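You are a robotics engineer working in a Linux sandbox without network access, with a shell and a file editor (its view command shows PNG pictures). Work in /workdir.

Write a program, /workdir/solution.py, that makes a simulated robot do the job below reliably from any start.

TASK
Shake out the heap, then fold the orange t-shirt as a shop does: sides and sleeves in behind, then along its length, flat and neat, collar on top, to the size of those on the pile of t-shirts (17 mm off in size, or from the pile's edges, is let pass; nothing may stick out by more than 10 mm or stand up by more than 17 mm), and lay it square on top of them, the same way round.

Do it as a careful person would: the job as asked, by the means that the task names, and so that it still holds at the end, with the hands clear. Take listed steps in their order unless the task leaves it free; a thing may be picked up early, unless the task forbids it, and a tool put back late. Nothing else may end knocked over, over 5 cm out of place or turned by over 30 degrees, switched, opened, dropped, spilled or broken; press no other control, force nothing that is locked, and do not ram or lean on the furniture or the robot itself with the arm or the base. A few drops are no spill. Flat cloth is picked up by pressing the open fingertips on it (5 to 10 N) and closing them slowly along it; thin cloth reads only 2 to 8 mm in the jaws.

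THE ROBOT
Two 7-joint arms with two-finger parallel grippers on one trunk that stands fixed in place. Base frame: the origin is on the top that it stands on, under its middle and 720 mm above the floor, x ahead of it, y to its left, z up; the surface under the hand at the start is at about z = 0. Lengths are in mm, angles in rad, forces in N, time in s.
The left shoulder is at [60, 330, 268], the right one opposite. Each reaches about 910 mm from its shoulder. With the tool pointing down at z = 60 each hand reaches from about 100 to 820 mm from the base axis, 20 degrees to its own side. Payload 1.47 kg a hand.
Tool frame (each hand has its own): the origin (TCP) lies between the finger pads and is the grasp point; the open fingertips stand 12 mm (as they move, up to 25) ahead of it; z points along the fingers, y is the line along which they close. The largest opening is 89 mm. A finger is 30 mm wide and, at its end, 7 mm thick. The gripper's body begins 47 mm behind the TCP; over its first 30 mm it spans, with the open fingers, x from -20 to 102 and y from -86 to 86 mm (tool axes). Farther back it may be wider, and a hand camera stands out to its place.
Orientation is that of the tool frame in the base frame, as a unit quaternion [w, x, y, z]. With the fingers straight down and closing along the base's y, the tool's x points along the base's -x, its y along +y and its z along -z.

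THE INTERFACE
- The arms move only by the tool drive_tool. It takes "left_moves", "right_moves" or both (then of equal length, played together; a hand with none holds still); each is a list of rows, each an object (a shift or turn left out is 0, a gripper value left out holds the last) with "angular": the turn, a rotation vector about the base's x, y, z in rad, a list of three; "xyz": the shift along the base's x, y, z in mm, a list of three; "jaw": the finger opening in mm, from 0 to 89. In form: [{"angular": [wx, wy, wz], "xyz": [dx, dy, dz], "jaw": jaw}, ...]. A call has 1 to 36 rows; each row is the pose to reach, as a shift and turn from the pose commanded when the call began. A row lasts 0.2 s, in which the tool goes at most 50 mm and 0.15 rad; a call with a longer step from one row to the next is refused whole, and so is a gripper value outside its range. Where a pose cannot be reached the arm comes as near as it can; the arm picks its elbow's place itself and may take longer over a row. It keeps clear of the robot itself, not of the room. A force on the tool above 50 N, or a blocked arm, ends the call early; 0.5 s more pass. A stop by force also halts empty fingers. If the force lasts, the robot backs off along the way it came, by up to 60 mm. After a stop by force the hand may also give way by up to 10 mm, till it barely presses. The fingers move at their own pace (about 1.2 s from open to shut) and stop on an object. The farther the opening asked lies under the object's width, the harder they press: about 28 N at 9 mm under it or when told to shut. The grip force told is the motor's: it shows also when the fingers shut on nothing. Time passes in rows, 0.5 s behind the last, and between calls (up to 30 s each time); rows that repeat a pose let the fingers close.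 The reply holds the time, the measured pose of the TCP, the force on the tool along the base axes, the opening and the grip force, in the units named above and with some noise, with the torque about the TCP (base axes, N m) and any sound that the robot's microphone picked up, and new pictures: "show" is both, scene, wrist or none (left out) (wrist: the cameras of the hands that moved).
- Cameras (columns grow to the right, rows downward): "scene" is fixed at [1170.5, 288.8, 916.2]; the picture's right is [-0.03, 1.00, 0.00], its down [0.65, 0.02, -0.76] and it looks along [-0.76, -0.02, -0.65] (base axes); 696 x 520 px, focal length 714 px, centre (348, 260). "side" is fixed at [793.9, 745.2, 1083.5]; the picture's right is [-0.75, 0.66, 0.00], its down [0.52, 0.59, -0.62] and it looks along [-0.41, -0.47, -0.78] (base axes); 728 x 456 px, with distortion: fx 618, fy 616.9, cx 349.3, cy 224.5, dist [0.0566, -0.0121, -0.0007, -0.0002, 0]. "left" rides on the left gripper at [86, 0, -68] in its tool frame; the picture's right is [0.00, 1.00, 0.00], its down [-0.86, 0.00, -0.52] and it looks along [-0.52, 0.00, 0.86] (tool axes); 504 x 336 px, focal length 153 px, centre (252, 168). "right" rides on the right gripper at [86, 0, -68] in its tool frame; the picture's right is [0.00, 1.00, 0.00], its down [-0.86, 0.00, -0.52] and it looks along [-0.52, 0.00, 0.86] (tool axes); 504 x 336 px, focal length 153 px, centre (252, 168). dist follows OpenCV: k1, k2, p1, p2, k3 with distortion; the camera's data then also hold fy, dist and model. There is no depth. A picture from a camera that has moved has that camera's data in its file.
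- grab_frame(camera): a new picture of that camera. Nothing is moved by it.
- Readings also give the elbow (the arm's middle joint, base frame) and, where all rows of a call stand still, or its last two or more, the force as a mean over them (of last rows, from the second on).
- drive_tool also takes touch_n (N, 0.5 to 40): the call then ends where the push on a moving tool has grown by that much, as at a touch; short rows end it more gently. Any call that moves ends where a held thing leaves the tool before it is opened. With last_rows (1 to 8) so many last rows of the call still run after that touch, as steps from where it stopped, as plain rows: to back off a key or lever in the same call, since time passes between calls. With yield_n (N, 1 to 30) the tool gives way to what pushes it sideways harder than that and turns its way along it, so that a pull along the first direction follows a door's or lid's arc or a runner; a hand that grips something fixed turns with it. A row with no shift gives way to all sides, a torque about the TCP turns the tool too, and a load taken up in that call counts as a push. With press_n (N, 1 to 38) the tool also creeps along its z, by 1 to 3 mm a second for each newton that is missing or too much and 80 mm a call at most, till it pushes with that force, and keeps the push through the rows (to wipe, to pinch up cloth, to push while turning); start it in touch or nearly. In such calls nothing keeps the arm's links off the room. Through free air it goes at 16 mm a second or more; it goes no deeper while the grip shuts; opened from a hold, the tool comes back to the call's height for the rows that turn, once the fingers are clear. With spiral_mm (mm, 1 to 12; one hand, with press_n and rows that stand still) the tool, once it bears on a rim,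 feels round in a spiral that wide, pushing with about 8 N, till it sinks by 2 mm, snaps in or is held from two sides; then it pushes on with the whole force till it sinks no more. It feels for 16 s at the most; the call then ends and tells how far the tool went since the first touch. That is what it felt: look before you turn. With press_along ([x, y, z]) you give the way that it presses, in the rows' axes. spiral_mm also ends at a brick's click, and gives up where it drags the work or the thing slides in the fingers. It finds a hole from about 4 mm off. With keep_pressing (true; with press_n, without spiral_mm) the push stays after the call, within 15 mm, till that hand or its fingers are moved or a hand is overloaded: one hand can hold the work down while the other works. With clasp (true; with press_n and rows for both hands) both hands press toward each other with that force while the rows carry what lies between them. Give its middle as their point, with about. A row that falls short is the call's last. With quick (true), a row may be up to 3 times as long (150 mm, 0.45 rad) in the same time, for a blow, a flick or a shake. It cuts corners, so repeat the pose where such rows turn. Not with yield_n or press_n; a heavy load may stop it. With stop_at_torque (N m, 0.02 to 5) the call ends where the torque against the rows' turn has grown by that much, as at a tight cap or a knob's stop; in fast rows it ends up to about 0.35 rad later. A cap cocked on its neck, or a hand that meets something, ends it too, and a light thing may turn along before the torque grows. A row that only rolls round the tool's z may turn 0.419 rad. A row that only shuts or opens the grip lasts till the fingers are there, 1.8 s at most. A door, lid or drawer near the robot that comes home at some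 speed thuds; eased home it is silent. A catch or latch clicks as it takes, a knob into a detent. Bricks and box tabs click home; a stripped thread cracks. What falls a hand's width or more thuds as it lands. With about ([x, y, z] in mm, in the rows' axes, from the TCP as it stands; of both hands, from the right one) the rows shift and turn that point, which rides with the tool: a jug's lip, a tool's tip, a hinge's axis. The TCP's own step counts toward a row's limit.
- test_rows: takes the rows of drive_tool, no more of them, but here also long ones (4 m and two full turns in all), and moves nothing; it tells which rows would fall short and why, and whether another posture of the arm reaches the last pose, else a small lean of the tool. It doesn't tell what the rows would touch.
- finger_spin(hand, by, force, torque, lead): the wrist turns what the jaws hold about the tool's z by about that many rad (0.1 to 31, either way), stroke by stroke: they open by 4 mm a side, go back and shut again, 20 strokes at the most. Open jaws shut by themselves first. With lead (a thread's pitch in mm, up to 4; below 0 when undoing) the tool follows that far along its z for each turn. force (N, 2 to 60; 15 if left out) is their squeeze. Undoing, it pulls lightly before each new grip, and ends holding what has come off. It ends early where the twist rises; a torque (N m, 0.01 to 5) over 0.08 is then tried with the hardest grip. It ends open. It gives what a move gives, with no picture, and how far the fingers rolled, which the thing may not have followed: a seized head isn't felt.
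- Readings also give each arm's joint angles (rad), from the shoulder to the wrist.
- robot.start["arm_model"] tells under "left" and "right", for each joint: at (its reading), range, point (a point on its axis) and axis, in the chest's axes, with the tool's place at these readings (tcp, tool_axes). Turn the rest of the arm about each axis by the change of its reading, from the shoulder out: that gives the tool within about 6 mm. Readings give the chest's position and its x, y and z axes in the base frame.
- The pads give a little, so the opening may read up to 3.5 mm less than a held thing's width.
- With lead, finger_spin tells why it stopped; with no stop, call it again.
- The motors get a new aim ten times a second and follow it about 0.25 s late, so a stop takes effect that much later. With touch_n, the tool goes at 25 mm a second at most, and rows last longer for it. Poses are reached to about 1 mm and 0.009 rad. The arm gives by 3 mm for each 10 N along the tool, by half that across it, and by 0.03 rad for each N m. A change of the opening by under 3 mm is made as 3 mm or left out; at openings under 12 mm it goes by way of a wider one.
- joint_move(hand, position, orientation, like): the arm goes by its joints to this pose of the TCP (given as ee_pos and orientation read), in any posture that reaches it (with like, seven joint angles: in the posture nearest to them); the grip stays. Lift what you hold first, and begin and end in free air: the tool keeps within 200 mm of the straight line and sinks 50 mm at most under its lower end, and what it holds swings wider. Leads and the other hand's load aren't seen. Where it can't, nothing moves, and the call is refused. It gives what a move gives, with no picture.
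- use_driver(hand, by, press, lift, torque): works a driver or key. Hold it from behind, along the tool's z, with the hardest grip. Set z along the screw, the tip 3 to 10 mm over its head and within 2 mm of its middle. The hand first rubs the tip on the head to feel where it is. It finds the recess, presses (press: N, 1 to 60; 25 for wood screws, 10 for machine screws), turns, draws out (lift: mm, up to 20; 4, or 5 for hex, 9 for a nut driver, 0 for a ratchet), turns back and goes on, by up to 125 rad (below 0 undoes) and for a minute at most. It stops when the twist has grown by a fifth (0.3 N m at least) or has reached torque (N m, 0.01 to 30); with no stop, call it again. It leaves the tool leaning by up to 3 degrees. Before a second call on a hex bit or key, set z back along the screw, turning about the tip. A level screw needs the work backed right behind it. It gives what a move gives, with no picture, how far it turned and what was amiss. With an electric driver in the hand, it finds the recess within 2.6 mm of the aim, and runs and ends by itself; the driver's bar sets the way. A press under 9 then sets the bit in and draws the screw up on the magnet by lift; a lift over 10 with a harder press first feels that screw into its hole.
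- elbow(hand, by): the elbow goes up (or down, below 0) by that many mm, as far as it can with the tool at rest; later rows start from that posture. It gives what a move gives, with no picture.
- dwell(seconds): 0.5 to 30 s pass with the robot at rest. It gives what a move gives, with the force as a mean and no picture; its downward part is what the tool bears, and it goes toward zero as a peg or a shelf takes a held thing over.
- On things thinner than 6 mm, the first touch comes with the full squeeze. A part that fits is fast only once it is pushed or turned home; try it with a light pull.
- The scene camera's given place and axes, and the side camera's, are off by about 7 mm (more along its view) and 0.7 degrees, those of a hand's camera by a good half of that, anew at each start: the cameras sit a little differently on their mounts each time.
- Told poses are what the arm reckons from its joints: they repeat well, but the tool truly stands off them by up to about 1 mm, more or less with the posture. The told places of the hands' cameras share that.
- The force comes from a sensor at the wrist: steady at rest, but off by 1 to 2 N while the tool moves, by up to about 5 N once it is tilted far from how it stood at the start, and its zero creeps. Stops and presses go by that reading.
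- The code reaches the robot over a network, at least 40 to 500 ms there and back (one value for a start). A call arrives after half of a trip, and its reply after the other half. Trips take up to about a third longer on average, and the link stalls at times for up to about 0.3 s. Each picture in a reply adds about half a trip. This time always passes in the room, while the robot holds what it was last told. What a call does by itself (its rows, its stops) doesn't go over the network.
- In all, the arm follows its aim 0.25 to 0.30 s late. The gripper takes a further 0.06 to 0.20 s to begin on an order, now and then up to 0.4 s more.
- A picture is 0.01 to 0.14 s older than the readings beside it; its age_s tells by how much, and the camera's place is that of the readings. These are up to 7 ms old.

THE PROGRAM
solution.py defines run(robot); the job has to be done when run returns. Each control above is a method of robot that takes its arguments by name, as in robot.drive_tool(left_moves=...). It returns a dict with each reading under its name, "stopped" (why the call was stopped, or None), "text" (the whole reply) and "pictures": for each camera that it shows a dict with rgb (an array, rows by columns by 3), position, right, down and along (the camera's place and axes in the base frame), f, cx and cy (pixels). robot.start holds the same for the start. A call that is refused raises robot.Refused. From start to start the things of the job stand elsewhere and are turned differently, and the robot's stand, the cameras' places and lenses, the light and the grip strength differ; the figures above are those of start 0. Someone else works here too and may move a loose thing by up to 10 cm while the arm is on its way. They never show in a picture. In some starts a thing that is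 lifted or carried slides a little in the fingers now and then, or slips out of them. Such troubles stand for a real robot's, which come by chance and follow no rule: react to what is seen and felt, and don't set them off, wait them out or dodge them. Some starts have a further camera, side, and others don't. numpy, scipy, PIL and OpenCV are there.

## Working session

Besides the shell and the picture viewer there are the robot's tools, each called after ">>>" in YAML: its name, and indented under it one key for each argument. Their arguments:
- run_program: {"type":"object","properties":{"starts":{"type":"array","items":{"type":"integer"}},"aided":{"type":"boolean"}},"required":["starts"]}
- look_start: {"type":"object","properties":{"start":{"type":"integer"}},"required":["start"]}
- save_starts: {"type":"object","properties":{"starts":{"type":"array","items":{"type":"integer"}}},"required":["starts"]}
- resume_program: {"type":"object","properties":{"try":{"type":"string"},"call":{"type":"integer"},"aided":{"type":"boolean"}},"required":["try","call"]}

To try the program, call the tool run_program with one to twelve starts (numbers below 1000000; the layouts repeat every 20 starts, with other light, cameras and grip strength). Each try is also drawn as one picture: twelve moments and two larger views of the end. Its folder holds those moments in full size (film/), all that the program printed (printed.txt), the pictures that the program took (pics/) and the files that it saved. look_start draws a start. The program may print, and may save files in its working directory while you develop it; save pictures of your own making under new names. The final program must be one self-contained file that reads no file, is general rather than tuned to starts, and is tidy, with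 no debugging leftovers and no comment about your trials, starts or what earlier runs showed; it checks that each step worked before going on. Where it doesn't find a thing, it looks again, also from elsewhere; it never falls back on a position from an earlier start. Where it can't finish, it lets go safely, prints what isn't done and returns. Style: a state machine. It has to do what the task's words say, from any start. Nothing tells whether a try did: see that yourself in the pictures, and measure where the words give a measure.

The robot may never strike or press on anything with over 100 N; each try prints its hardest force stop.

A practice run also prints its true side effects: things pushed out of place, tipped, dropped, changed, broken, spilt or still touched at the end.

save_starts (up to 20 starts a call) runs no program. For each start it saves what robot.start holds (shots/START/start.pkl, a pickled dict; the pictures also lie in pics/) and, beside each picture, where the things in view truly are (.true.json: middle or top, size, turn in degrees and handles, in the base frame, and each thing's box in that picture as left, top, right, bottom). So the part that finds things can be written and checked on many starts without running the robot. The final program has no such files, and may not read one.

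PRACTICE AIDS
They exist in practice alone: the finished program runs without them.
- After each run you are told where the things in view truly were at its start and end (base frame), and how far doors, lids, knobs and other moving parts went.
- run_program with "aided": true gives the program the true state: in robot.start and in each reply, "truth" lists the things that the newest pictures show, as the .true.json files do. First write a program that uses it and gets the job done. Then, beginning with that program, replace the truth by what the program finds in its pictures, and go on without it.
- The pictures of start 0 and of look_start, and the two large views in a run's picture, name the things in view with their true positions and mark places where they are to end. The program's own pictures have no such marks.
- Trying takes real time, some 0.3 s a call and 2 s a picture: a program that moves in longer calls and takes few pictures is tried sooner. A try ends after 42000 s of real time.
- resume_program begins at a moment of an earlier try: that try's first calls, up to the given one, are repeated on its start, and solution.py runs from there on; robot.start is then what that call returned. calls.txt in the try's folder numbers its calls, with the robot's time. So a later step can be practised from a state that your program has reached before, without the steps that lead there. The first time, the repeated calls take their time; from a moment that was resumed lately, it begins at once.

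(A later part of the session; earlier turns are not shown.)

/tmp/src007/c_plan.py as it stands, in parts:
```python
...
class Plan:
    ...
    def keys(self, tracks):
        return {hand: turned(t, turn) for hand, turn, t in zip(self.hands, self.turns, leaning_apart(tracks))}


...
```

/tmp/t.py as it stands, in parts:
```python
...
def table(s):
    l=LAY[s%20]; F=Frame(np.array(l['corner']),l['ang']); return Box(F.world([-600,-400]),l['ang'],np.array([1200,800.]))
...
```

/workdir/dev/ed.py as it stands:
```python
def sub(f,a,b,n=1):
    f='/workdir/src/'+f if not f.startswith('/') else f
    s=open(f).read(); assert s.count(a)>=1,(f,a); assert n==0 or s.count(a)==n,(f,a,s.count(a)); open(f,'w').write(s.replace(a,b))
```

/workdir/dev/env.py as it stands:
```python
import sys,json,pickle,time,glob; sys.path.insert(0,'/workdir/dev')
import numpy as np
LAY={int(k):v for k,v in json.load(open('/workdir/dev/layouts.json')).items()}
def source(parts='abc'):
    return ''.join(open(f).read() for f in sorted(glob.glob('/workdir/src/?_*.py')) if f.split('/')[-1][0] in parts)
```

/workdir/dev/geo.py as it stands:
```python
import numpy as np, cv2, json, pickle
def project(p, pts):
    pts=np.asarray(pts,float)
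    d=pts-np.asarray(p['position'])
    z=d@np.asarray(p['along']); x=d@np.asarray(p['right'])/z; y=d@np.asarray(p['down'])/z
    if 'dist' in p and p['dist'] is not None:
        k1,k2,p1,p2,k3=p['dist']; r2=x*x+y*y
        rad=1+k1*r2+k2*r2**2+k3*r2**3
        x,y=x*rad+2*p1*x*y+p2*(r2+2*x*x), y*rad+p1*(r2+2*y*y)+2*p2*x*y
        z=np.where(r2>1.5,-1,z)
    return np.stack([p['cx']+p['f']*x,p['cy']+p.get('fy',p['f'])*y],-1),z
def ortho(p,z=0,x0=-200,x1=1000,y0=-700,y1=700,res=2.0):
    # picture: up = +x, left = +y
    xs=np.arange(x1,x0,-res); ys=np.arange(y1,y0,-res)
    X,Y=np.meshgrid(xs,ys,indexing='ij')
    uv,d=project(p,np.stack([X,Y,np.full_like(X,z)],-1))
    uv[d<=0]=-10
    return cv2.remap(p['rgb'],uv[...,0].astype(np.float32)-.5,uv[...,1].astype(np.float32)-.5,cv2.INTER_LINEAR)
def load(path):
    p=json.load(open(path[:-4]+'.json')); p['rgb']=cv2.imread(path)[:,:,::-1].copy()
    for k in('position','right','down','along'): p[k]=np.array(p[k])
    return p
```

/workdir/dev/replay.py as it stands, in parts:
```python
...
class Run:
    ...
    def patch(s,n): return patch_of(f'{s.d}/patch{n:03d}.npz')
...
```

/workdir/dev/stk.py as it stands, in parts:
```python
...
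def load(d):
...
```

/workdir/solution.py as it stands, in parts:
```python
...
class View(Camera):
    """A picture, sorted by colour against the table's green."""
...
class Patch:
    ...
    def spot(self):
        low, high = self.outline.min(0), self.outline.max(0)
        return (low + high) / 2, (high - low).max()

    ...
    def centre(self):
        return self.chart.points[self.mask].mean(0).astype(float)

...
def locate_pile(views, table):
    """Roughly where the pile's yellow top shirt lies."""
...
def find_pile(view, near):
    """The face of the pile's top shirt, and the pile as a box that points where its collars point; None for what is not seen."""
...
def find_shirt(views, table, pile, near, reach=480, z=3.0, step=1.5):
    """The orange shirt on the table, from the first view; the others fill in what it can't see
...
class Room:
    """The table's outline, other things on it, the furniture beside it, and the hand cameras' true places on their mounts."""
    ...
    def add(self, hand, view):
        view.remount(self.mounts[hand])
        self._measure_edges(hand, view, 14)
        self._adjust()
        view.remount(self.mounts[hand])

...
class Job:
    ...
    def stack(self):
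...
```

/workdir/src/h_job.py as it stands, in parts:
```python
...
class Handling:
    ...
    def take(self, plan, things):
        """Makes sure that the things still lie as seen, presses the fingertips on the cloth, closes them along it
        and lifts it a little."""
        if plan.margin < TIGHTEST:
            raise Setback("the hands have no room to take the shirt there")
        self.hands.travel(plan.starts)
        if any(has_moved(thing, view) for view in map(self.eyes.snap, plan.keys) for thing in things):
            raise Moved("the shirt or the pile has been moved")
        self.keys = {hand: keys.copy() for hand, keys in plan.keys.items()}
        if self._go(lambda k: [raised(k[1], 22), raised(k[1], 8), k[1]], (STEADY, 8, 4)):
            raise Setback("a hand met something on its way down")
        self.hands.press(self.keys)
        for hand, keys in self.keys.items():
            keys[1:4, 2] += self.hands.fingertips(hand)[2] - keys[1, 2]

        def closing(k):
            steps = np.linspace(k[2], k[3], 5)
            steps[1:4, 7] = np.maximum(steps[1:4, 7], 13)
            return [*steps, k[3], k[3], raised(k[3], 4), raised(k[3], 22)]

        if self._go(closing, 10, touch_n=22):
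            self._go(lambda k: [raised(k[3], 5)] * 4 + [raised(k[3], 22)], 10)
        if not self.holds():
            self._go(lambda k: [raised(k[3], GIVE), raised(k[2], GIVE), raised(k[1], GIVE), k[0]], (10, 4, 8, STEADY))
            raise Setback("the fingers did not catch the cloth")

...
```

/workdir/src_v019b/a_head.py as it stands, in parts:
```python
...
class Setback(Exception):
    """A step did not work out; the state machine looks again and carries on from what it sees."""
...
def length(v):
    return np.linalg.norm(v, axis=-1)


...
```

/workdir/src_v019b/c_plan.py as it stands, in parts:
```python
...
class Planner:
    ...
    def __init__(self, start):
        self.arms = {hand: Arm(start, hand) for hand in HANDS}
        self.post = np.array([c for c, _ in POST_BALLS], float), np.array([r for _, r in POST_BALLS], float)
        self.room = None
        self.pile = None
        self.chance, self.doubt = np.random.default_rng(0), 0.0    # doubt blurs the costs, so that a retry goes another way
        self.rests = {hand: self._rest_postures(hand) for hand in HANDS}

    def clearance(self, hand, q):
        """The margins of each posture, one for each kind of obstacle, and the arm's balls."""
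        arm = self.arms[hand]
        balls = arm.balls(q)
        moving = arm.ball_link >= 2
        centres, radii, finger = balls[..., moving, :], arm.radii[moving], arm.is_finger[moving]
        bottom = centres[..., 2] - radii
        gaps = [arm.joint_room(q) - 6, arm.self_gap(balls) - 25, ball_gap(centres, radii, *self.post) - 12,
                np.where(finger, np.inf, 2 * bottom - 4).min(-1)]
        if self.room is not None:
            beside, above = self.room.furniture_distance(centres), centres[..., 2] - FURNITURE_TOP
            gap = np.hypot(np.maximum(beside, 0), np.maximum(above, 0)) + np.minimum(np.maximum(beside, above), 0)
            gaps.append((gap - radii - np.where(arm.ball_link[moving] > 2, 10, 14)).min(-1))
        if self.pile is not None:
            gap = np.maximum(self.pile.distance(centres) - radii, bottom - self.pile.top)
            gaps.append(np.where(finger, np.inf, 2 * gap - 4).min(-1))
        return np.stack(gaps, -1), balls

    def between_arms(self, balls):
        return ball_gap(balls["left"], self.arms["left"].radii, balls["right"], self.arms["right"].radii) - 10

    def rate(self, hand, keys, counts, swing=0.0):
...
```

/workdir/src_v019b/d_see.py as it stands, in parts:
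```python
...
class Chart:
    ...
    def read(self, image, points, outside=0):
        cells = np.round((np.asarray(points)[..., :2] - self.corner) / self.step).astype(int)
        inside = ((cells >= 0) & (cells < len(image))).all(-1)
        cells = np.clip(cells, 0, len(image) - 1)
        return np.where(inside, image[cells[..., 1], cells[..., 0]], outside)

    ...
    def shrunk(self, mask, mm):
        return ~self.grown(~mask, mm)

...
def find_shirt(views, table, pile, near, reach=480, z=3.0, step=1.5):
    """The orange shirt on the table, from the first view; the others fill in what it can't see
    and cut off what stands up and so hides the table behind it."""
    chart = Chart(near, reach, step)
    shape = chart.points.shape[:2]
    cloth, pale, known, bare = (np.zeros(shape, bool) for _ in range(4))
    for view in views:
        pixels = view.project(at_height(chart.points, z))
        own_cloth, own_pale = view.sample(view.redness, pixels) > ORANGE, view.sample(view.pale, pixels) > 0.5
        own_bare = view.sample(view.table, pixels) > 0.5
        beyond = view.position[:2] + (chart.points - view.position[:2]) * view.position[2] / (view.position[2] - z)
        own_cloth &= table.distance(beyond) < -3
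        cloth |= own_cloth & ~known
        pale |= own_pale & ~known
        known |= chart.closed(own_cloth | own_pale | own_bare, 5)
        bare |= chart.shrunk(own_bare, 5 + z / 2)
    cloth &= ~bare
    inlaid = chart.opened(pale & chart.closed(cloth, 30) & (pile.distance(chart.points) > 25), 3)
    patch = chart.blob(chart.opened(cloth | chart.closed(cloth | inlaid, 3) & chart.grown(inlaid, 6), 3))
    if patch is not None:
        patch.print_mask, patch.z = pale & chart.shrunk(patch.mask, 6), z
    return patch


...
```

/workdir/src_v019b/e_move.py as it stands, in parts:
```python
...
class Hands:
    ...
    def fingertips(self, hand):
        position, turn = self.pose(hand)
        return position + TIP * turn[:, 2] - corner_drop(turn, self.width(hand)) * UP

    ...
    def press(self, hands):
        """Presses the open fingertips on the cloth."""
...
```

```bash
cd /workdir; cat > /tmp/e2.py <<'E'
exec(open('/workdir/dev/ed.py').read())
sub('c_plan.py','''        self.rests = {hand: self._rest''','''        self.wariness = 0.0    # more room between the arms, after the robot's own guard has held one of them back
        self.rests = {hand: self._rest''')
sub('c_plan.py','''self.arms["right"].radii) - 10
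''','''self.arms["right"].radii) - 10 - self.wariness
''')
sub('h_job.py','''        self.hands.press(self.keys)
''','''        if any(length(self.hands.fingertips(hand) - keys[1, :3]) > 25 for hand, keys in self.keys.items()):
            self.hands.planner.wariness += 14
            raise Setback("an arm was held back on its way down")
        self.hands.planner.wariness = 0.0
        self.hands.press(self.keys)
''')
sub('d_see.py','''    if patch is not None:
        patch.print_mask, patch.z = pale & chart.shrunk(patch.mask, 6), z
    return patch
''','''    if patch is None or patch.area < LEAST_SHIRT:
        return None
    patch.print_mask, patch.z = pale & chart.shrunk(patch.mask, 6), z
    return patch
''')
E
python3 /tmp/e2.py; sed -n 1,16p src/d_see.py; python3 dev/calls.py runs/019_start165 74 81 | cut -c1-260
```

```text
# ---------------------------------------------------------------- seeing

FLOOR_Z = -720.0
PILE_TOP = 42.0
ORANGE = 0.41            # redness half way between the table's and the shirt's


class Camera:
    """The place and lens with which a picture was taken."""

    def __init__(self, picture):
        self.told = {name: value for name, value in picture.items() if name != "rgb"}
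        self.remount(np.zeros(6))

    def remount(self, error):
76 drive 9 lr  t 279.7 | 360 228 74 F 0 -0 -0 w 36.0 | 95 224 100 F -0 -1 -0 w 35.6 
77 drive 3 lr {'press_n': 7.0} t 281.1 | 361 228 66 F 0 -0 0 w 36.0 | 96 223 91 F -0 -1 -0 w 35.6 
78 drive 3 lr {'press_n': 7.0} t 282.5 | 361 227 57 F 0 -0 -0 w 36.0 | 96 224 82 F -0 -0 -0 w 35.6 
79 drive 3 lr {'press_n': 7.0} t 283.9 | 360 228 48 F 0 -0 -0 w 36.0 | 96 224 73 F -0 -0 0 w 35.6 
80 drive 3 lr {'press_n': 7.0} t 285.3 | 360 228 39 F -0 0 -0 w 36.0 | 96 224 64 F 0 -0 -0 w 35.6 
81 drive 3 lr {'press_n': 7.0} t 286.7 | 360 228 30 F -0 -0 0 w 36.0 | 96 223 54 F -0 -1 0 w 35.6 
    JAWS [36.0, 35.6]
    SETBACK spread the fingertips find nothing to press on
```

```bash
cd /workdir; python3 - <<'E'
import json
for l in open('runs/019_start165/log.jsonl'):
    e=json.loads(l)
    if e['call']!='say' and 70<=e['n']<=76:
        r=e['r']; print(e['n'],e['call'],{k:r.get(k) for k in('t','left_ee_pos','right_ee_pos','stopped')}, list(e.keys()))
        if e['n']==76: print(json.dumps(e.get('a') or e.get('k') or e.get('args'))[:1800]); print(r.get('text','')[:900]); print(r.keys())
E
grep -n "^76\|^ *76" runs/019_start165/calls.txt | cut -c1-600
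```

```text
70 joint_move {'t': 265.7, 'left_ee_pos': [332.2, 194.2, 490.8], 'right_ee_pos': [381.9, 3.9, 415.0], 'stopped': None} ['n', 'call', 'args', 'real', 'r']
71 joint_move {'t': 269.5, 'left_ee_pos': [359.9, 227.7, 156.1], 'right_ee_pos': [382.0, 3.9, 415.0], 'stopped': None} ['n', 'call', 'args', 'real', 'r']
72 joint_move {'t': 271.7, 'left_ee_pos': [360.1, 227.6, 156.4], 'right_ee_pos': [161.4, 169.7, 308.7], 'stopped': None} ['n', 'call', 'args', 'real', 'r']
73 joint_move {'t': 276.6, 'left_ee_pos': [360.3, 227.7, 156.4], 'right_ee_pos': [95.3, 223.1, 158.9], 'stopped': None} ['n', 'call', 'args', 'real', 'r']
74 grab_frame {'t': None, 'left_ee_pos': None, 'right_ee_pos': None, 'stopped': None} ['n', 'call', 'args', 'real', 'r']
75 grab_frame {'t': None, 'left_ee_pos': None, 'right_ee_pos': None, 'stopped': None} ['n', 'call', 'args', 'real', 'r']
76 drive_tool {'t': 279.7, 'left_ee_pos': [360.3, 227.8, 74.5], 'right_ee_pos': [95.4, 223.9, 100.2], 'stopped': None} ['n', 'call', 'args', 'real', 'r']
{"left_moves": [{"xyz": [0.058261233217365316, 0.01608584426750781, -27.226143935940314], "jaw": 36.0, "angular": [-0.0006937944824119489, 0.0016064260282611478, -0.00017778865239626593]}, {"xyz": [0.11652246643467379, 0.03217168853501562, -54.45228787188066], "jaw": 36.0, "angular": [-0.001387588964823899, 0.0032128520565223007, -0.0003555773047925378]}, {"xyz": [0.1747836996520391, 0.04825753280255185, -81.67843180782099], "jaw": 36.0, "angular": [-0.0020813834472358465, 0.004819278084783434, -0.000533365957188809]}, {"xyz": [0.23304493286940442, 0.06434337707005966, -108.90457574376131], "jaw": 36.0, "angular": [-0.0027751779296477964, 0.006425704113044574, -0.0007111546095850841]}, {"xyz": [0.2331385327739781, 0.06433201720099646, -115.9046241916765], "jaw":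 36.0, "angular": [-0.002774723194617316, 0.006429462140618936, -0.0007111479312507013]}, {"xyz": [0.2326839093029207, 0.06438719314510877, -122.90438887899944], "jaw": 36.0, "angular": [-0.002776931886406466, 0.006411209038506386, -0.0007111803685482996]}, {"xyz": [0.23230278092700019, 0.06443344926540817, -125.5708582805171], "jaw": 36.0, "angular": [-0.002778783520395664, 0.006395906737270193, -0.0007112075619931746]}, {"xyz": [0.2317396521181081, 0.06450179409506518, -128.23723349281673], "jaw": 36.0, "angular": [-0.0027815193703830576, 0.006373297082863095, -0.0007112477411518761]}, {"xyz": [0.23091157622258152, 0.0646022945580853, -130.90347160207483], "jaw": 36.0, "angular": [-0.0027855424226192306, 0.006340049706817657, -0.0007113068242766561]}], "right_moves": [{"xyz": [0.17747618949988464, 0.15789616954594976, -27.121356153305896], "jaw": 36.0, "angular": [8.563355778121158e-05, -0.00015873886277108557, -0.0015761076338242134]}, {"xyz": [0.35495237899975507, 0.3157923390918995, -54.24271230661182], "jaw
t: 279.7
left_ee_pos: [360.3, 227.8, 74.5]
left_orientation: [0.004, 0.997, -0.06, 0.044]
left_wrist_force: [0.1, -0.1, -0.1]
left_torque: [0.02, 0.02, 0.01]
left_width: 36.0
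left_gripper_force: 0.1
left_joint angles: [0.71, -0.283, -0.426, 2.845, -0.279, 0.485, 0.417]
left_elbow: [47.0, 369.9, 562.9]
right_ee_pos: [95.4, 223.9, 100.2]
right_orientation: [-0.058, 0.942, -0.232, -0.235]
right_wrist_force: [-0.3, -0.6, -0.5]
right_torque: [0.11, -0.03, -0.06]
right_width: 35.6
right_gripper_force: 0.0
right_joint angles: [0.532, 0.576, 0.909, 2.037, 0.054, 0.602, 1.766]
right_elbow: [200.1, -200.0, 495.9]
right hand out of reach, approached as far as the arm can: row 3 (row 3: the arm would meet the robot's body; short by 23.0 mm and 0.0 rad)
left joints allow a turn about the tool's z of: [4.014, -2.967]
right joints allow a turn about the tool's z of: [1.571, -1.92]
chest position: [0.1,
dict_keys(['stopped', 'text', 't', 'left_ee_pos', 'left_orientation', 'left_wrist_force', 'left_torque', 'left_width', 'left_gripper_force', 'left_joint angles', 'left_elbow', 'right_ee_pos', 'right_orientation', 'right_wrist_force', 'right_torque', 'right_width', 'right_gripper_force', 'right_joint angles', 'right_elbow', 'right hand out of reach, approached as far as the arm can', "left joints allow a turn about the tool's z of", "right joints allow a turn about the tool's z of", 'chest position', 'chest axes', 'truth', 'pics'])
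76:76 279.7 s drive_tool
```

```bash
cd /workdir; cat > /tmp/e3.py <<'E'
exec(open('/workdir/dev/ed.py').read())
sub('d_see.py','''shirt's


class Camera''','''shirt's
LEAST_SHIRT = 12000.0    # a smaller patch of orange, in square mm, is something else


class Camera''')
sub('c_plan.py','*self.post) - 12,','*self.post) - 12 - self.wariness,')
sub('c_plan.py','# more room between the arms, after the robot\'s own guard has held one of them back','# more room from the robot itself, after its own guard has held an arm back')
E
python3 /tmp/e3.py; export OMP_NUM_THREADS=1; dev/build.sh /tmp/sol.py dev/xlib.py dev/xtra.py dev/x5.py /tmp/relax2.py; (timeout 400 python3 dev/mock.py /tmp/sol.py 51 > /tmp/mock.out 2>&1 &) ; cat src/?_*.py > /tmp/clean.py; python3 -m pyflakes /tmp/clean.py 2>&1 | head; grep -c "out of reach" runs/01[789]_start*/log.jsonl | grep -v ":0"; cat src/d_see.py | sed -n 16,200p
```

```text
python3.13: No module named pyflakes
runs/017_start127/log.jsonl:3
runs/019_start165/log.jsonl:7
runs/019_start174/log.jsonl:1

    def remount(self, error):
        """Corrects the camera's told place by a shift and a turn in its own axes."""
        axes = np.array([self.told[name] for name in ("right", "down", "along")], float)
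        self.position = np.array(self.told["position"], float) + error[:3] @ axes
        self.axes = Rotation.from_rotvec(error[3:]).as_matrix() @ axes

    def project(self, points):
        p = self.told
        local = (np.asarray(points, np.float32) - self.position.astype(np.float32)) @ self.axes.T.astype(np.float32)
        flat = local[..., :2] / np.maximum(local[..., 2:], 1.0)
        seen = local[..., 2] > 1.0
        if p.get("dist") is not None:
            k1, k2, p1, p2, k3 = p["dist"]
            x, y, r2 = flat[..., 0], flat[..., 1], np.minimum((flat ** 2).sum(-1), 4)
            flat = flat * (1 + r2 * (k1 + r2 * (k2 + r2 * k3)))[..., None] + np.stack(
                [2 * p1 * x * y + p2 * (r2 + 2 * x * x), p1 * (r2 + 2 * y * y) + 2 * p2 * x * y], -1)
            seen &= r2 < 1.5
        pixels = flat * np.float32([p["f"], p.get("fy") or p["f"]]) + np.float32([p["cx"] - 0.5, p["cy"] - 0.5])
        return np.where(seen[..., None], np.clip(pixels, -10, 5000), -10).astype(np.float32)

    def on_table(self, pixels):
        """Where the rays of a hand camera's pixels meet the table's plane."""
        p = self.told
        rays = at_height((pixels - [p["cx"] - 0.5, p["cy"] - 0.5]) / p["f"], 1.0) @ self.axes
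        return self.position[:2] - rays[:, :2] * self.position[2] / rays[:, 2:]


class View(Camera):
    """A picture, sorted by colour against the table's green."""

    def __init__(self, picture):
        super().__init__(picture)
        rgb = cv2.GaussianBlur(np.asarray(picture["rgb"], np.float32), (0, 0), 0.6) + 4
        red, blue = np.log(rgb[..., 0] / rgb[..., 1]), np.log(rgb[..., 2] / rgb[..., 1])
        green = (red < -0.12) & (blue < 0) & (blue > -0.5) & (rgb[..., 1] > 50)
        cast = (np.median(red[green]), np.median(blue[green])) if green.sum() > 1500 else (-0.26, -0.23)
        red, blue, lit = red - cast[0], blue - cast[1], rgb.max(-1) > 42
        self.greenness = rgb[..., 1] - rgb[..., 0]
        self.brightness = rgb.mean(-1)
        self.redness = np.where(lit, red + 0.5 * blue, 0.2).astype(np.float32)
        self.table = lit & (red < 0.13) & (np.abs(blue) < 0.2) & (red + blue < 0.24)
        self.yellow = lit & (red > 0.15) & (blue < -0.3) & (self.redness < 0.3)
        self.pale = (rgb.max(-1) > 90) & (red > 0.12) & (blue < -0.04) & (self.redness < 0.36)
        self.grey = lit & (red > 0.14) & (blue > 0.06) & (self.redness < ORANGE)

    def sample(self, image, pixels, outside=0.0):
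        return cv2.remap(np.asarray(image, np.float32), pixels, None, cv2.INTER_LINEAR, borderValue=outside)


class Chart:
    """A square grid on a level plane, on which pictures are laid as seen from straight above."""

    def __init__(self, centre, reach, step):
        self.corner, self.step = np.asarray(centre, float) - reach, step
        ticks = np.arange(0, 2 * reach, step, dtype=np.float32)
        self.points = np.stack(np.meshgrid(ticks, ticks), -1) + self.corner.astype(np.float32)

    def read(self, image, points, outside=0):
        cells = np.round((np.asarray(points)[..., :2] - self.corner) / self.step).astype(int)
        inside = ((cells >= 0) & (cells < len(image))).all(-1)
        cells = np.clip(cells, 0, len(image) - 1)
        return np.where(inside, image[cells[..., 1], cells[..., 0]], outside)

    def disc(self, mm):
        return cv2.getStructuringElement(cv2.MORPH_ELLIPSE, (2 * int(mm / self.step) + 1,) * 2)

    def grown(self, mask, mm):
        return cv2.dilate(mask.astype(np.uint8), self.disc(mm)) > 0

    def shrunk(self, mask, mm):
        return ~self.grown(~mask, mm)

    def opened(self, mask, mm):
        return self.grown(self.shrunk(mask, mm), mm)

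    def closed(self, mask, mm):
        return self.shrunk(self.grown(mask, mm), mm)

    def blob(self, mask):
        """The largest patch of a mask with its holes filled, and its outline; None if there is none."""
        contours, _ = cv2.findContours(mask.astype(np.uint8), cv2.RETR_EXTERNAL, cv2.CHAIN_APPROX_NONE)
        contour = max(contours, key=cv2.contourArea, default=None)
        if contour is None or cv2.contourArea(contour) * self.step ** 2 < 2000:
            return None
        filled = cv2.drawContours(np.zeros(mask.shape, np.uint8), [contour], -1, 1, -1) > 0
        return Patch(self, filled, contour[:, 0] * self.step + self.corner)


@dataclass
class Patch:
    """A thing's shape from above."""
    chart: Chart
    mask: np.ndarray
    outline: np.ndarray
    print_mask: np.ndarray = None
    z: float = 0.0

    @property
    def spot(self):
        low, high = self.outline.min(0), self.outline.max(0)
        return (low + high) / 2, (high - low).max()

    @property
    def area(self):
        return self.mask.sum() * self.chart.step ** 2

    @property
    def centre(self):
        return self.chart.points[self.mask].mean(0).astype(float)

    @property
    def print_area(self):
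        return self.print_mask.sum() * self.chart.step ** 2

    def covers(self, points):
        return self.chart.read(self.mask, points) > 0

    def extent(self, frame, stations, axis, sign):
        """How far the shape reaches along one of a frame's axes, at stations on the other; NaN where it is absent."""
        ticks = np.arange(-600, 600, 1.0)
        local = np.stack(np.broadcast_arrays(ticks * sign, np.asarray(stations, float)[:, None]), -1)
        inside = self.covers(frame.world(local[..., ::-1] if axis else local))
        return np.where(inside.any(1), sign * (ticks[-1 - inside[:, ::-1].argmax(1)] + 0.5), np.nan)


def fit_line(stations, values):
    """Offset and slope of a line through most of the values."""
    stations, values = np.asarray(stations, float)[np.isfinite(values)], values[np.isfinite(values)]
    if len(values) < 3:
        raise Setback("an edge of the shirt is not to be seen")
    i, j = np.triu_indices(len(values), max(1, len(values) // 4))
    slope = np.median((values[j] - values[i]) / (stations[j] - stations[i]))
    return np.median(values - slope * stations), slope


def square_up(patch, angle):
    """The rectangle of a folded shirt, from its two long edges and its ends."""
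    frame = Frame(patch.centre, angle)
    for _ in range(2):
        ahead = frame.local(patch.outline)[:, 0]
        stations = np.linspace(ahead.min() + 25, ahead.max() - 45, 20)
        (left, left_slope), (right, right_slope) = (fit_line(stations, patch.extent(frame, stations, 1, s)) for s in (1, -1))
        frame = Frame(frame.world([0, (left + right) / 2]), frame.angle + np.arctan((left_slope + right_slope) / 2))
    across = np.linspace(-0.4, 0.4, 33) * (left - right)
    front = np.nanpercentile(patch.extent(frame, across, 0, 1), 92)
    back = np.nanmedian(patch.extent(frame, across, 0, -1))
    return Box(frame.world([(front + back) / 2, 0]), frame.angle, np.array([front - back, left - right]))


def collar_sign(patch, box):
    """Above 0 if the neck and the sloping shoulders are at the box's front end, below 0 if at its back."""
    across = np.linspace(-0.44, 0.44, 23) * box.size[1]
    ends = [sign * patch.extent(box, across, 0, sign) for sign in (1, -1)]
    neck, middle, shoulder = (np.abs(np.abs(across) / box.size[1] - share) < 0.05 for share in (0.27, 0.0, 0.44))
    front, back = (2 * np.nanmean(end[neck]) - np.nanmean(end[middle]) - np.nanmean(end[shoulder]) for end in ends)
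    return front - back


def locate_pile(views, table):
    """Roughly where the pile's yellow top shirt lies."""
    chart = Chart(table.origin, 750, 5.0)
    yellow = sum(view.sample(view.yellow, view.project(at_height(chart.points, PILE_TOP))) for view in views)
    top = chart.blob(chart.opened((yellow > 1.5) & (table.distance(chart.points) < 0), 25))
    if top is None:
        raise Setback("the pile is not to be seen")
    return top.centre


def find_pile(view, near):
    """The face of the pile's top shirt, and the pile as a box that points where its collars point; None for what is not seen."""
    chart = Chart(near, 260, 1.0)
    pixels = view.project(at_height(chart.points, PILE_TOP - 8))
    top = chart.blob(chart.opened(view.sample(view.yellow, pixels) > 0.5, 4))
    if top is None or not 20000 < top.area < 70000:
        return top, None
    top.z = PILE_TOP - 8
    _, (a, b), degrees = cv2.minAreaRect(top.outline.astype(np.float32))
    angle = np.radians(degrees) + (np.pi / 2 if b > a else 0)
    box = square_up(top, angle)
    box = square_up(top, box.angle + (np.pi if collar_sign(top, box) < 0 else 0))
    box.top = PILE_TOP
    return top, box if top.area > 0.86 * box.size.prod() and 1.08 < box.size[0] / box.size[1] < 1.4 else None
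```

```bash
cd /workdir; for i in $(seq 1 70); do pgrep -f dev/mock.py >/dev/null || break; sleep 5; done; tail -25 /tmp/mock.out | cut -c1-170
```

```text
=== start 51
shake_out: the shirt slipped from the fingers
Not done well: the shirt is folded, but it lies 47 mm off the pile's edges, and its size is not that of the others, and a part of it sticks out.
=== 51: t=216 active=58 real=252 worst=(15, 'arms', 123) on pile: [-84. -89.] [112. 104.] neck [104.  -9.]
```

```bash
cd /workdir; rm -rf src_v019b; cp -r src src_v020; cat src/?_*.py > solution.py; cp solution.py dev/sol020.py; python3 -c "
import ast;s=open('solution.py').read();ast.parse(s);exec(compile(s,'s','exec'),{'__name__':'x'});print('ok',len(s.splitlines()))"; grep -n "truth\|open(\|imwrite\|savez" solution.py | head
```

```text
ok 1909
1283:def body_lies_open(body, slack):
1815:        if not body_lies_open(body, 0.03 + 0.025 * self.spreads):
```

>>> run_program:
  starts: [180,181,182,185,187,190,191,193,194,195,196,198]

```text
start 180: the program ran to its end; ended at 360 s after 125 calls; force stops 0; side effects: none; picture: runs/020_start180/film.png
truly, at the start (base frame, mm): orange t-shirt middle [413.0, 303.0, 32.0], its own corners (two of the hem, then the upper outer ends) [[420.0, 224.0, 1.0], [410.0, 296.0, 1.0], [511.0, 355.0, 1.0], [338.0, 246.0, 1.0]], the middle of its top edge [434.0, 387.0, 5.0], 20% lying open; folded yellow t-shirt middle [435.0, -15.0, 31.0], turned -2.0 degrees; folded grey t-shirt middle [445.0, -5.0, 10.0], turned -5.0 degrees
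truly, at the end (base frame, mm): orange t-shirt middle [430.0, -23.0, 56.0], its own corners (two of the hem, then the upper outer ends) [[410.0, 51.0, 44.0], [465.0, 37.0, 47.0], [468.0, 2.0, 51.0], [446.0, 34.0, 48.0]], the middle of its top edge [433.0, 106.0, 36.0], 30% lying open
The shirt lies folded on the pile.

start 181: the program crashed; ended at 78 s after 38 calls; force stops 0; side effects: none; picture: runs/020_start181/film.png
truly, at the start (base frame, mm): orange t-shirt middle [534.0, 1.0, 32.0], its own corners (two of the hem, then the upper outer ends) [[481.0, -58.0, 1.0], [526.0, -1.0, 1.0], [638.0, -34.0, 1.0], [440.0, 16.0, 1.0]], the middle of its top edge [609.0, 44.0, 5.0], 21% lying open; folded yellow t-shirt middle [268.0, -135.0, 31.0], turned -57.0 degrees; folded grey t-shirt middle [282.0, -138.0, 10.0], turned -59.0 degrees
truly, at the end (base frame, mm): orange t-shirt middle [534.0, 1.0, 32.0], its own corners (two of the hem, then the upper outer ends) [[481.0, -58.0, 1.0], [526.0, -1.0, 1.0], [638.0, -34.0, 1.0], [440.0, 16.0, 1.0]], the middle of its top edge [609.0, 44.0, 5.0], 21% lying open; blue dairy cloth middle [-281.0, 439.0, 19.0], its own corners [[-347.0, 388.0, 1.0], [-281.0, 357.0, 1.0], [-215.0, 486.0, 3.0], [-335.0, 536.0, 1.0]], 27% lying open
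inspect: the arms have no clear way
Traceback (most recent call last):
  File "solution.py", line 1909, in run
    Job(robot).run()
    ~~~~~~~~~~~~~~^^
  File "solution.py", line 1727, in run
    state = getattr(self, state)()
  File "solution.py", line 1805, in inspect
    shirt = self.look_at_shirt()
  File "solution.py", line 1761, in look_at_shirt
    shirt = find_shirt(self.eyes.look(centre, size), self.eyes.room.table, self.pile, centre, z=z)
                                                     ^^^^^^^^^^^^^^^^^^^^
AttributeError: 'NoneType' object has no attribute 'table'

start 182: the program ran to its end; ended at 378 s after 121 calls; force stops 0; side effects: none; picture: runs/020_start182/film.png
truly, at the start (base frame, mm): orange t-shirt middle [658.0, 272.0, 32.0], its own corners (two of the hem, then the upper outer ends) [[683.0, 196.0, 1.0], [656.0, 264.0, 1.0], [741.0, 345.0, 1.0], [598.0, 199.0, 1.0]], the middle of its top edge [658.0, 359.0, 5.0], 21% lying open; apple middle [193.0, 554.0, 79.0], turned 58.0 degrees; apple middle [189.0, 653.0, 78.0], turned -37.0 degrees; folded yellow t-shirt middle [664.0, 16.0, 31.0], turned 2.0 degrees; apple middle [97.0, 554.0, 76.0], turned -161.0 degrees; folded grey t-shirt middle [670.0, 26.0, 10.0], turned -1.0 degrees
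truly, at the end (base frame, mm): orange t-shirt middle [672.0, 5.0, 56.0], its own corners (two of the hem, then the upper outer ends) [[648.0, 86.0, 55.0], [755.0, 102.0, 49.0], [694.0, 41.0, 60.0], [630.0, 6.0, 60.0]], the middle of its top edge [665.0, 113.0, 44.0], 29% lying open
Not done well: the shirt is folded, but it lies 25 mm off the pile's edges.

start 185: the program ran to its end; ended at 369 s after 127 calls; force stops 0; side effects: none; picture: runs/020_start185/film.png
truly, at the start (base frame, mm): orange t-shirt middle [548.0, -10.0, 32.0], its own corners (two of the hem, then the upper outer ends) [[510.0, -79.0, 1.0], [542.0, -13.0, 1.0], [658.0, -20.0, 1.0], [454.0, -15.0, 1.0]], the middle of its top edge [612.0, 49.0, 5.0], 20% lying open; folded yellow t-shirt middle [368.0, -212.0, 31.0], turned -37.0 degrees; folded grey t-shirt middle [378.0, -204.0, 10.0], turned -39.0 degrees; apple middle [458.0, 468.0, 79.0], turned 13.0 degrees
truly, at the end (base frame, mm): orange t-shirt middle [356.0, -223.0, 57.0], its own corners (two of the hem, then the upper outer ends) [[360.0, -150.0, 50.0], [432.0, -201.0, 55.0], [423.0, -212.0, 60.0], [352.0, -196.0, 60.0]], the middle of its top edge [427.0, -121.0, 43.0], 28% lying open; folded yellow t-shirt middle [368.0, -212.0, 31.0], turned -37.0 degrees; apple middle [458.0, 468.0, 79.0], turned 13.0 degrees
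The shirt lies folded on the pile.

start 187: the program ran to its end; ended at 331 s after 123 calls; force stops 0; side effects: none; picture: runs/020_start187/film.png
truly, at the start (base frame, mm): orange t-shirt middle [668.0, 273.0, 32.0], its own corners (two of the hem, then the upper outer ends) [[681.0, 195.0, 1.0], [666.0, 266.0, 1.0], [761.0, 333.0, 1.0], [598.0, 210.0, 1.0]], the middle of its top edge [682.0, 359.0, 5.0], 21% lying open; apple middle [193.0, 554.0, 79.0], turned 58.0 degrees; apple middle [97.0, 554.0, 76.0], turned -161.0 degrees; apple middle [189.0, 653.0, 78.0], turned -37.0 degrees; date stamp middle [-70.0, 550.0, 339.0], turned 90.0 degrees; apple middle [97.0, 652.0, 78.0], turned 14.0 degrees; folded yellow t-shirt middle [612.0, 12.0, 31.0], turned 20.0 degrees
truly, at the end (base frame, mm): orange t-shirt middle [619.0, 7.0, 56.0], its own corners (two of the hem, then the upper outer ends) [[557.0, 85.0, 46.0], [615.0, 100.0, 52.0], [660.0, 72.0, 59.0], [592.0, 14.0, 60.0]], the middle of its top edge [582.0, 116.0, 43.0], 27% lying open
The shirt lies folded on the pile.

start 190: the program ran to its end; ended at 362 s after 126 calls; force stops 0; side effects: none; picture: runs/020_start190/film.png
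truly, at the start (base frame, mm): orange t-shirt middle [516.0, 28.0, 32.0], its own corners (two of the hem, then the upper outer ends) [[466.0, -34.0, 1.0], [508.0, 26.0, 1.0], [622.0, -1.0, 1.0], [421.0, 39.0, 1.0]], the middle of its top edge [588.0, 75.0, 5.0], 21% lying open; folded yellow t-shirt middle [287.0, -195.0, 31.0], turned -47.0 degrees; folded grey t-shirt middle [302.0, -196.0, 10.0], turned -50.0 degrees; apple middle [387.0, 538.0, 79.0], turned 13.0 degrees
truly, at the end (base frame, mm): orange t-shirt middle [277.0, -204.0, 57.0], its own corners (two of the hem, then the upper outer ends) [[308.0, -114.0, 46.0], [359.0, -194.0, 53.0], [309.0, -207.0, 49.0], [277.0, -185.0, 69.0]], the middle of its top edge [372.0, -124.0, 43.0], 29% lying open
spread: a hand was stopped (stopped in row 28 (left hand): the arm was blocked (forearm on something outside); the commanded pose is now the measured one)
The shirt lies folded on the pile.

start 191: the program ran to its end; ended at 388 s after 120 calls; force stops 0; side effects: none; picture: runs/020_start191/film.png
truly, at the start (base frame, mm): orange t-shirt middle [450.0, 73.0, 32.0], its own corners (two of the hem, then the upper outer ends) [[392.0, 19.0, 1.0], [443.0, 71.0, 1.0], [551.0, 27.0, 1.0], [359.0, 98.0, 1.0]], the middle of its top edge [530.0, 108.0, 5.0], 21% lying open; folded yellow t-shirt middle [269.0, -192.0, 31.0], turned -74.0 degrees; folded grey t-shirt middle [277.0, -194.0, 10.0], turned -76.0 degrees; apple middle [387.0, 538.0, 79.0], turned 13.0 degrees
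truly, at the end (base frame, mm): orange t-shirt middle [256.0, -196.0, 56.0], its own corners (two of the hem, then the upper outer ends) [[322.0, -114.0, 46.0], [328.0, -201.0, 59.0], [295.0, -223.0, 52.0], [262.0, -158.0, 53.0]], the middle of its top edge [371.0, -166.0, 43.0], 28% lying open
The shirt lies folded on the pile.

start 193: the program ran to its end; ended at 375 s after 128 calls; force stops 0; side effects: none; picture: runs/020_start193/film.png
truly, at the start (base frame, mm): orange t-shirt middle [532.0, -255.0, 32.0], its own corners (two of the hem, then the upper outer ends) [[454.0, -270.0, 1.0], [525.0, -253.0, 1.0], [593.0, -347.0, 1.0], [468.0, -186.0, 1.0]], the middle of its top edge [618.0, -268.0, 5.0], 20% lying open; folded yellow t-shirt middle [268.0, -253.0, 31.0], turned -87.0 degrees; folded grey t-shirt middle [281.0, -259.0, 10.0], turned -89.0 degrees; apple middle [804.0, 157.0, 79.0], turned -32.0 degrees
truly, at the end (base frame, mm): orange t-shirt middle [256.0, -262.0, 60.0], its own corners (two of the hem, then the upper outer ends) [[284.0, -240.0, 49.0], [313.0, -274.0, 47.0], [304.0, -329.0, 50.0], [285.0, -228.0, 56.0]], the middle of its top edge [392.0, -271.0, 36.0], 26% lying open
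truly, parts that move: top apple tray slides from 0 (shut) to 336 (open) mm: 0 at the start, 0 to 0 on the way, 0 at the end
Not done well: the shirt is folded, but it lies 43 mm off the pile's edges, and its size is not that of the others.

start 194: the program ran to its end; ended at 245 s after 49 calls; force stops 0; side effects: none; picture: runs/020_start194/film.png
truly, at the start (base frame, mm): orange t-shirt middle [459.0, 12.0, 32.0], its own corners (two of the hem, then the upper outer ends) [[392.0, -29.0, 1.0], [452.0, 12.0, 1.0], [549.0, -51.0, 1.0], [374.0, 54.0, 1.0]], the middle of its top edge [544.0, 32.0, 5.0], 20% lying open; folded yellow t-shirt middle [225.0, -164.0, 31.0], turned -39.0 degrees; folded grey t-shirt middle [237.0, -157.0, 10.0], turned -42.0 degrees
truly, at the end (base frame, mm): orange t-shirt middle [459.0, 12.0, 32.0], its own corners (two of the hem, then the upper outer ends) [[392.0, -29.0, 1.0], [452.0, 12.0, 1.0], [549.0, -51.0, 1.0], [374.0, 54.0, 1.0]], the middle of its top edge [544.0, 32.0, 5.0], 20% lying open
shake_out: the hands have no room to take the shirt there
shake_out: the hands have no room to take the shirt there
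shake_out: the hands have no room to take the shirt there
shake_out: the hands have no room to take the shirt there
shake_out: the hands have no room to take the shirt there
shake_out: the hands have no room to take the shirt there
shake_out: the hands have no room to take the shirt there
shake_out: the hands have no room to take the shirt there
Not done: the shirt is not spread out, folded or laid on the pile.

start 195: the program ran to its end; ended at 383 s after 126 calls; force stops 0; side effects: none; picture: runs/020_start195/film.png
truly, at the start (base frame, mm): orange t-shirt middle [445.0, 65.0, 32.0], its own corners (two of the hem, then the upper outer ends) [[399.0, 1.0, 1.0], [438.0, 62.0, 1.0], [553.0, 42.0, 1.0], [351.0, 71.0, 1.0]], the middle of its top edge [515.0, 117.0, 5.0], 21% lying open; folded yellow t-shirt middle [302.0, -214.0, 31.0], turned -45.0 degrees; folded grey t-shirt middle [315.0, -213.0, 10.0], turned -47.0 degrees; apple middle [387.0, 538.0, 79.0], turned 13.0 degrees
truly, at the end (base frame, mm): orange t-shirt middle [292.0, -220.0, 55.0], its own corners (two of the hem, then the upper outer ends) [[310.0, -141.0, 47.0], [368.0, -196.0, 51.0], [285.0, -174.0, 51.0], [302.0, -196.0, 57.0]], the middle of its top edge [383.0, -138.0, 43.0], 30% lying open
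spread: a hand was stopped (stopped in row 28 (left hand): the arm was blocked (forearm on something outside); the commanded pose is now the measured one)
The shirt lies folded on the pile.

start 196: the program ran to its end; ended at 379 s after 120 calls; force stops 0; side effects: none; picture: runs/020_start196/film.png
truly, at the start (base frame, mm): orange t-shirt middle [543.0, 19.0, 32.0], its own corners (two of the hem, then the upper outer ends) [[492.0, -42.0, 1.0], [536.0, 17.0, 1.0], [649.0, -12.0, 1.0], [449.0, 32.0, 1.0]], the middle of its top edge [617.0, 65.0, 5.0], 21% lying open; folded yellow t-shirt middle [265.0, -213.0, 31.0], turned -35.0 degrees; folded grey t-shirt middle [274.0, -203.0, 10.0], turned -38.0 degrees; apple middle [387.0, 538.0, 79.0], turned 13.0 degrees
truly, at the end (base frame, mm): orange t-shirt middle [247.0, -219.0, 58.0], its own corners (two of the hem, then the upper outer ends) [[232.0, -136.0, 45.0], [334.0, -185.0, 56.0], [308.0, -222.0, 66.0], [227.0, -194.0, 65.0]], the middle of its top edge [288.0, -107.0, 43.0], 26% lying open
Not done well: the shirt is folded, but it lies 36 mm off the pile's edges.

start 198: the program ran to its end; ended at 511 s after 136 calls; force stops 0; side effects: none; picture: runs/020_start198/film.png
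truly, at the start (base frame, mm): orange t-shirt middle [595.0, -60.0, 32.0], its own corners (two of the hem, then the upper outer ends) [[553.0, -128.0, 1.0], [588.0, -64.0, 1.0], [704.0, -76.0, 1.0], [501.0, -61.0, 1.0]], the middle of its top edge [662.0, -4.0, 5.0], 21% lying open; folded yellow t-shirt middle [382.0, -213.0, 31.0], turned -40.0 degrees; folded grey t-shirt middle [394.0, -206.0, 10.0], turned -42.0 degrees; apple middle [457.0, 468.0, 79.0], turned 13.0 degrees; apple middle [390.0, 535.0, 76.0], turned 154.0 degrees; apple middle [525.0, 540.0, 78.0], turned -82.0 degrees
truly, at the end (base frame, mm): orange t-shirt middle [374.0, -217.0, 58.0], its own corners (two of the hem, then the upper outer ends) [[393.0, -148.0, 43.0], [427.0, -182.0, 50.0], [434.0, -235.0, 56.0], [375.0, -203.0, 68.0]], the middle of its top edge [441.0, -121.0, 43.0], 27% lying open; folded yellow t-shirt middle [382.0, -213.0, 31.0], turned -40.0 degrees; apple middle [457.0, 468.0, 79.0], turned 13.0 degrees; date stamp middle [269.0, 651.0, 339.0], turned 45.0 degrees
fold_length: the hands have no room to take the shirt there
fold_length: the hands have no room to take the shirt there
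fold_length: the hands have no room to take the shirt there
fold_length: the hands have no room to take the shirt there
Not done well: the shirt is folded, but it lies 17 mm off the pile's edges.
```

```bash
cd /workdir; ls runs/020_start180 runs/020_start180/pics | head -70 | tr '\n' ' '; echo; cat runs/020_start181/calls.txt | tr '\n' ';' | cut -c1-1200; ls -la --time-style=full-iso runs/020_start1*/film.png | awk '{print $7,$9}'
```

```text
runs/020_start180: calls.txt film film.png pics printed.txt solution.py  runs/020_start180/pics: 000_left.json 000_left.png 000_right.json 000_right.png 000_scene.json 000_scene.png 000_side.json 000_side.png 005_left.json 005_left.png 006_right.json 006_right.png 010_left.json 010_left.png 011_right.json 011_right.png 016_left.json 016_left.png 017_right.json 017_right.png 021_left.json 021_left.png 022_right.json 022_right.png 024_left.json 024_left.png 025_right.json 025_right.png 028_left.json 028_left.png 029_right.json 029_right.png 033_left.json 033_left.png 034_right.json 034_right.png 052_left.json 052_left.png 054_right.json 054_right.png 059_left.json 059_left.png 061_right.json 061_right.png 078_right.json 078_right.png 079_left.json 079_left.png 083_left.json 083_left.png 084_right.json 084_right.png 095_left.json 095_left.png 096_right.json 096_right.png 101_left.json 101_left.png 102_right.json 102_right.png 113_left.json 
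1 1.5 s drive_tool;2 6.9 s joint_move;3 12.3 s joint_move;4 12.5 s grab_frame;5 12.8 s grab_frame;6 17.1 s joint_move;7 21.1 s joint_move;8 21.2 s grab_frame;9 21.5 s grab_frame;10 24.8 s joint_move;11 28.2 s joint_move;12 28.4 s grab_frame;13 28.6 s grab_frame;14 30.9 s joint_move;15 33.0 s joint_move;16 33.2 s grab_frame;17 33.5 s grab_frame;18 37.1 s joint_move;19 37.3 s grab_frame;20 37.7 s grab_frame;21 41.8 s joint_move;22 46.5 s joint_move;23 46.6 s grab_frame;24 47.1 s grab_frame;25 50.2 s drive_tool;26 55.5 s joint_move;27 58.5 s joint_move;28 58.6 s grab_frame;29 58.9 s grab_frame;30 63.0 s joint_move;31 67.0 s joint_move;32 67.2 s grab_frame;33 67.5 s grab_frame;34 71.6 s joint_move;35 75.3 s joint_move;36 77.3 s joint_move;37 77.5 s grab_frame;38 77.8 s grab_frame;
00:00:00.000000000 runs/020_start180/film.png
00:00:00.000000000 runs/020_start181/film.png
00:00:00.000000000 runs/020_start182/film.png
00:00:00.000000000 runs/020_start185/film.png
00:00:00.000000000 runs/020_start187/film.png
00:00:00.000000000 runs/020_start190/film.png
00:00:00.000000000 runs/020_start191/film.png
00:00:00.000000000 runs/020_start193/film.png
00:00:00.000000000 runs/020_start194/film.png
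00:00:00.000000000 runs/020_start195/film.png
00:00:00.000000000 runs/020_start196/film.png
00:00:00.000000000 runs/020_start198/film.png
```

```bash
cd /workdir; cat > /tmp/q1.py <<'E'
import json,glob,sys,cv2,numpy as np
g={'__name__':'x'}; exec(open('/workdir/solution.py').read(),g); globals().update({k:v for k,v in g.items() if not k.startswith('__')})
def V(f):
    p=json.load(open(f[:-3]+'json')); p['rgb']=cv2.imread(f)[...,::-1]; return f.split('_')[-1][:-4],View(p)
fs=[f for f in sorted(glob.glob('runs/020_start181/pics/*.png')) if '/000_' not in f]; print([f[-13:-4] for f in fs])
vs=[V(f) for f in fs]; room=Room(vs[:8]); views=[v for _,v in vs[:8]][::-1]
for h,v in vs[8:12]: room.add(h,v)
near=locate_pile(views,room.table); top,pile=find_pile(vs[8][1],near); print('table',room.table.origin.round(),'pile',pile and pile.origin.round())
g['LEAST_SHIRT']=0
s=find_shirt(views,room.table,pile,room.table.origin,750,step=3.); print('survey',s.area,s.centre.round())
t=find_shirt([v for _,v in vs[10:12]],room.table,pile,s.spot[0]); print('look',t and (t.area,t.centre.round()))
cv2.imwrite('view/a.png',np.vstack([np.hstack([cv2.imread(f) for f in fs[a:a+3]]) for a in (5,9)]))
E
timeout 60 python3 /tmp/q1.py
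python3 - <<'E'
import cv2,glob,numpy as np,json
ims=[]
for s in (180,182,185,187,190,191,193,195,196,198):
    f=[f for f in sorted(glob.glob(f'/workdir/runs/020_start{s}/pics/*.png'))][-2]; p=json.load(open(f[:-3]+'json'))
    c={180:(435,-15),182:(664,16),185:(368,-212),187:(612,12),190:(287,-195),191:(269,-192),193:(268,-253),195:(302,-214),196:(265,-213),198:(382,-213)}[s]
    u,v=np.meshgrid(np.arange(-190,190,1.2),np.arange(-190,190,1.2)); P=np.stack([c[0]-v,c[1]-u,u*0+50],-1)-p['position']
    d=P@np.array(p['along']); x=p['cx']+p['f']*(P@np.array(p['right']))/d; y=p['cy']+p['f']*(P@np.array(p['down']))/d
    im=cv2.remap(cv2.imread(f),x.astype('f4'),y.astype('f4'),cv2.INTER_CUBIC); cv2.putText(im,str(s),(4,18),0,.6,(255,255,255),2); ims.append(im)
cv2.imwrite('/workdir/view/b.png',np.vstack([np.hstack(ims[:5]),np.hstack(ims[5:])]))
E
```

```text
['/006_left', '007_right', '/011_left', '012_right', '/016_left', '017_right', '/020_left', '022_right', '/024_left', '025_right', '/029_left', '030_right', '/036_left', '037_right', '/041_left', '042_right', '/048_left', '049_right']
table [ 15. 142.] pile [ 265. -134.]
survey 30699.0 [538.   2.]
look (np.float64(33149.25), array([539.,   9.]))
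```

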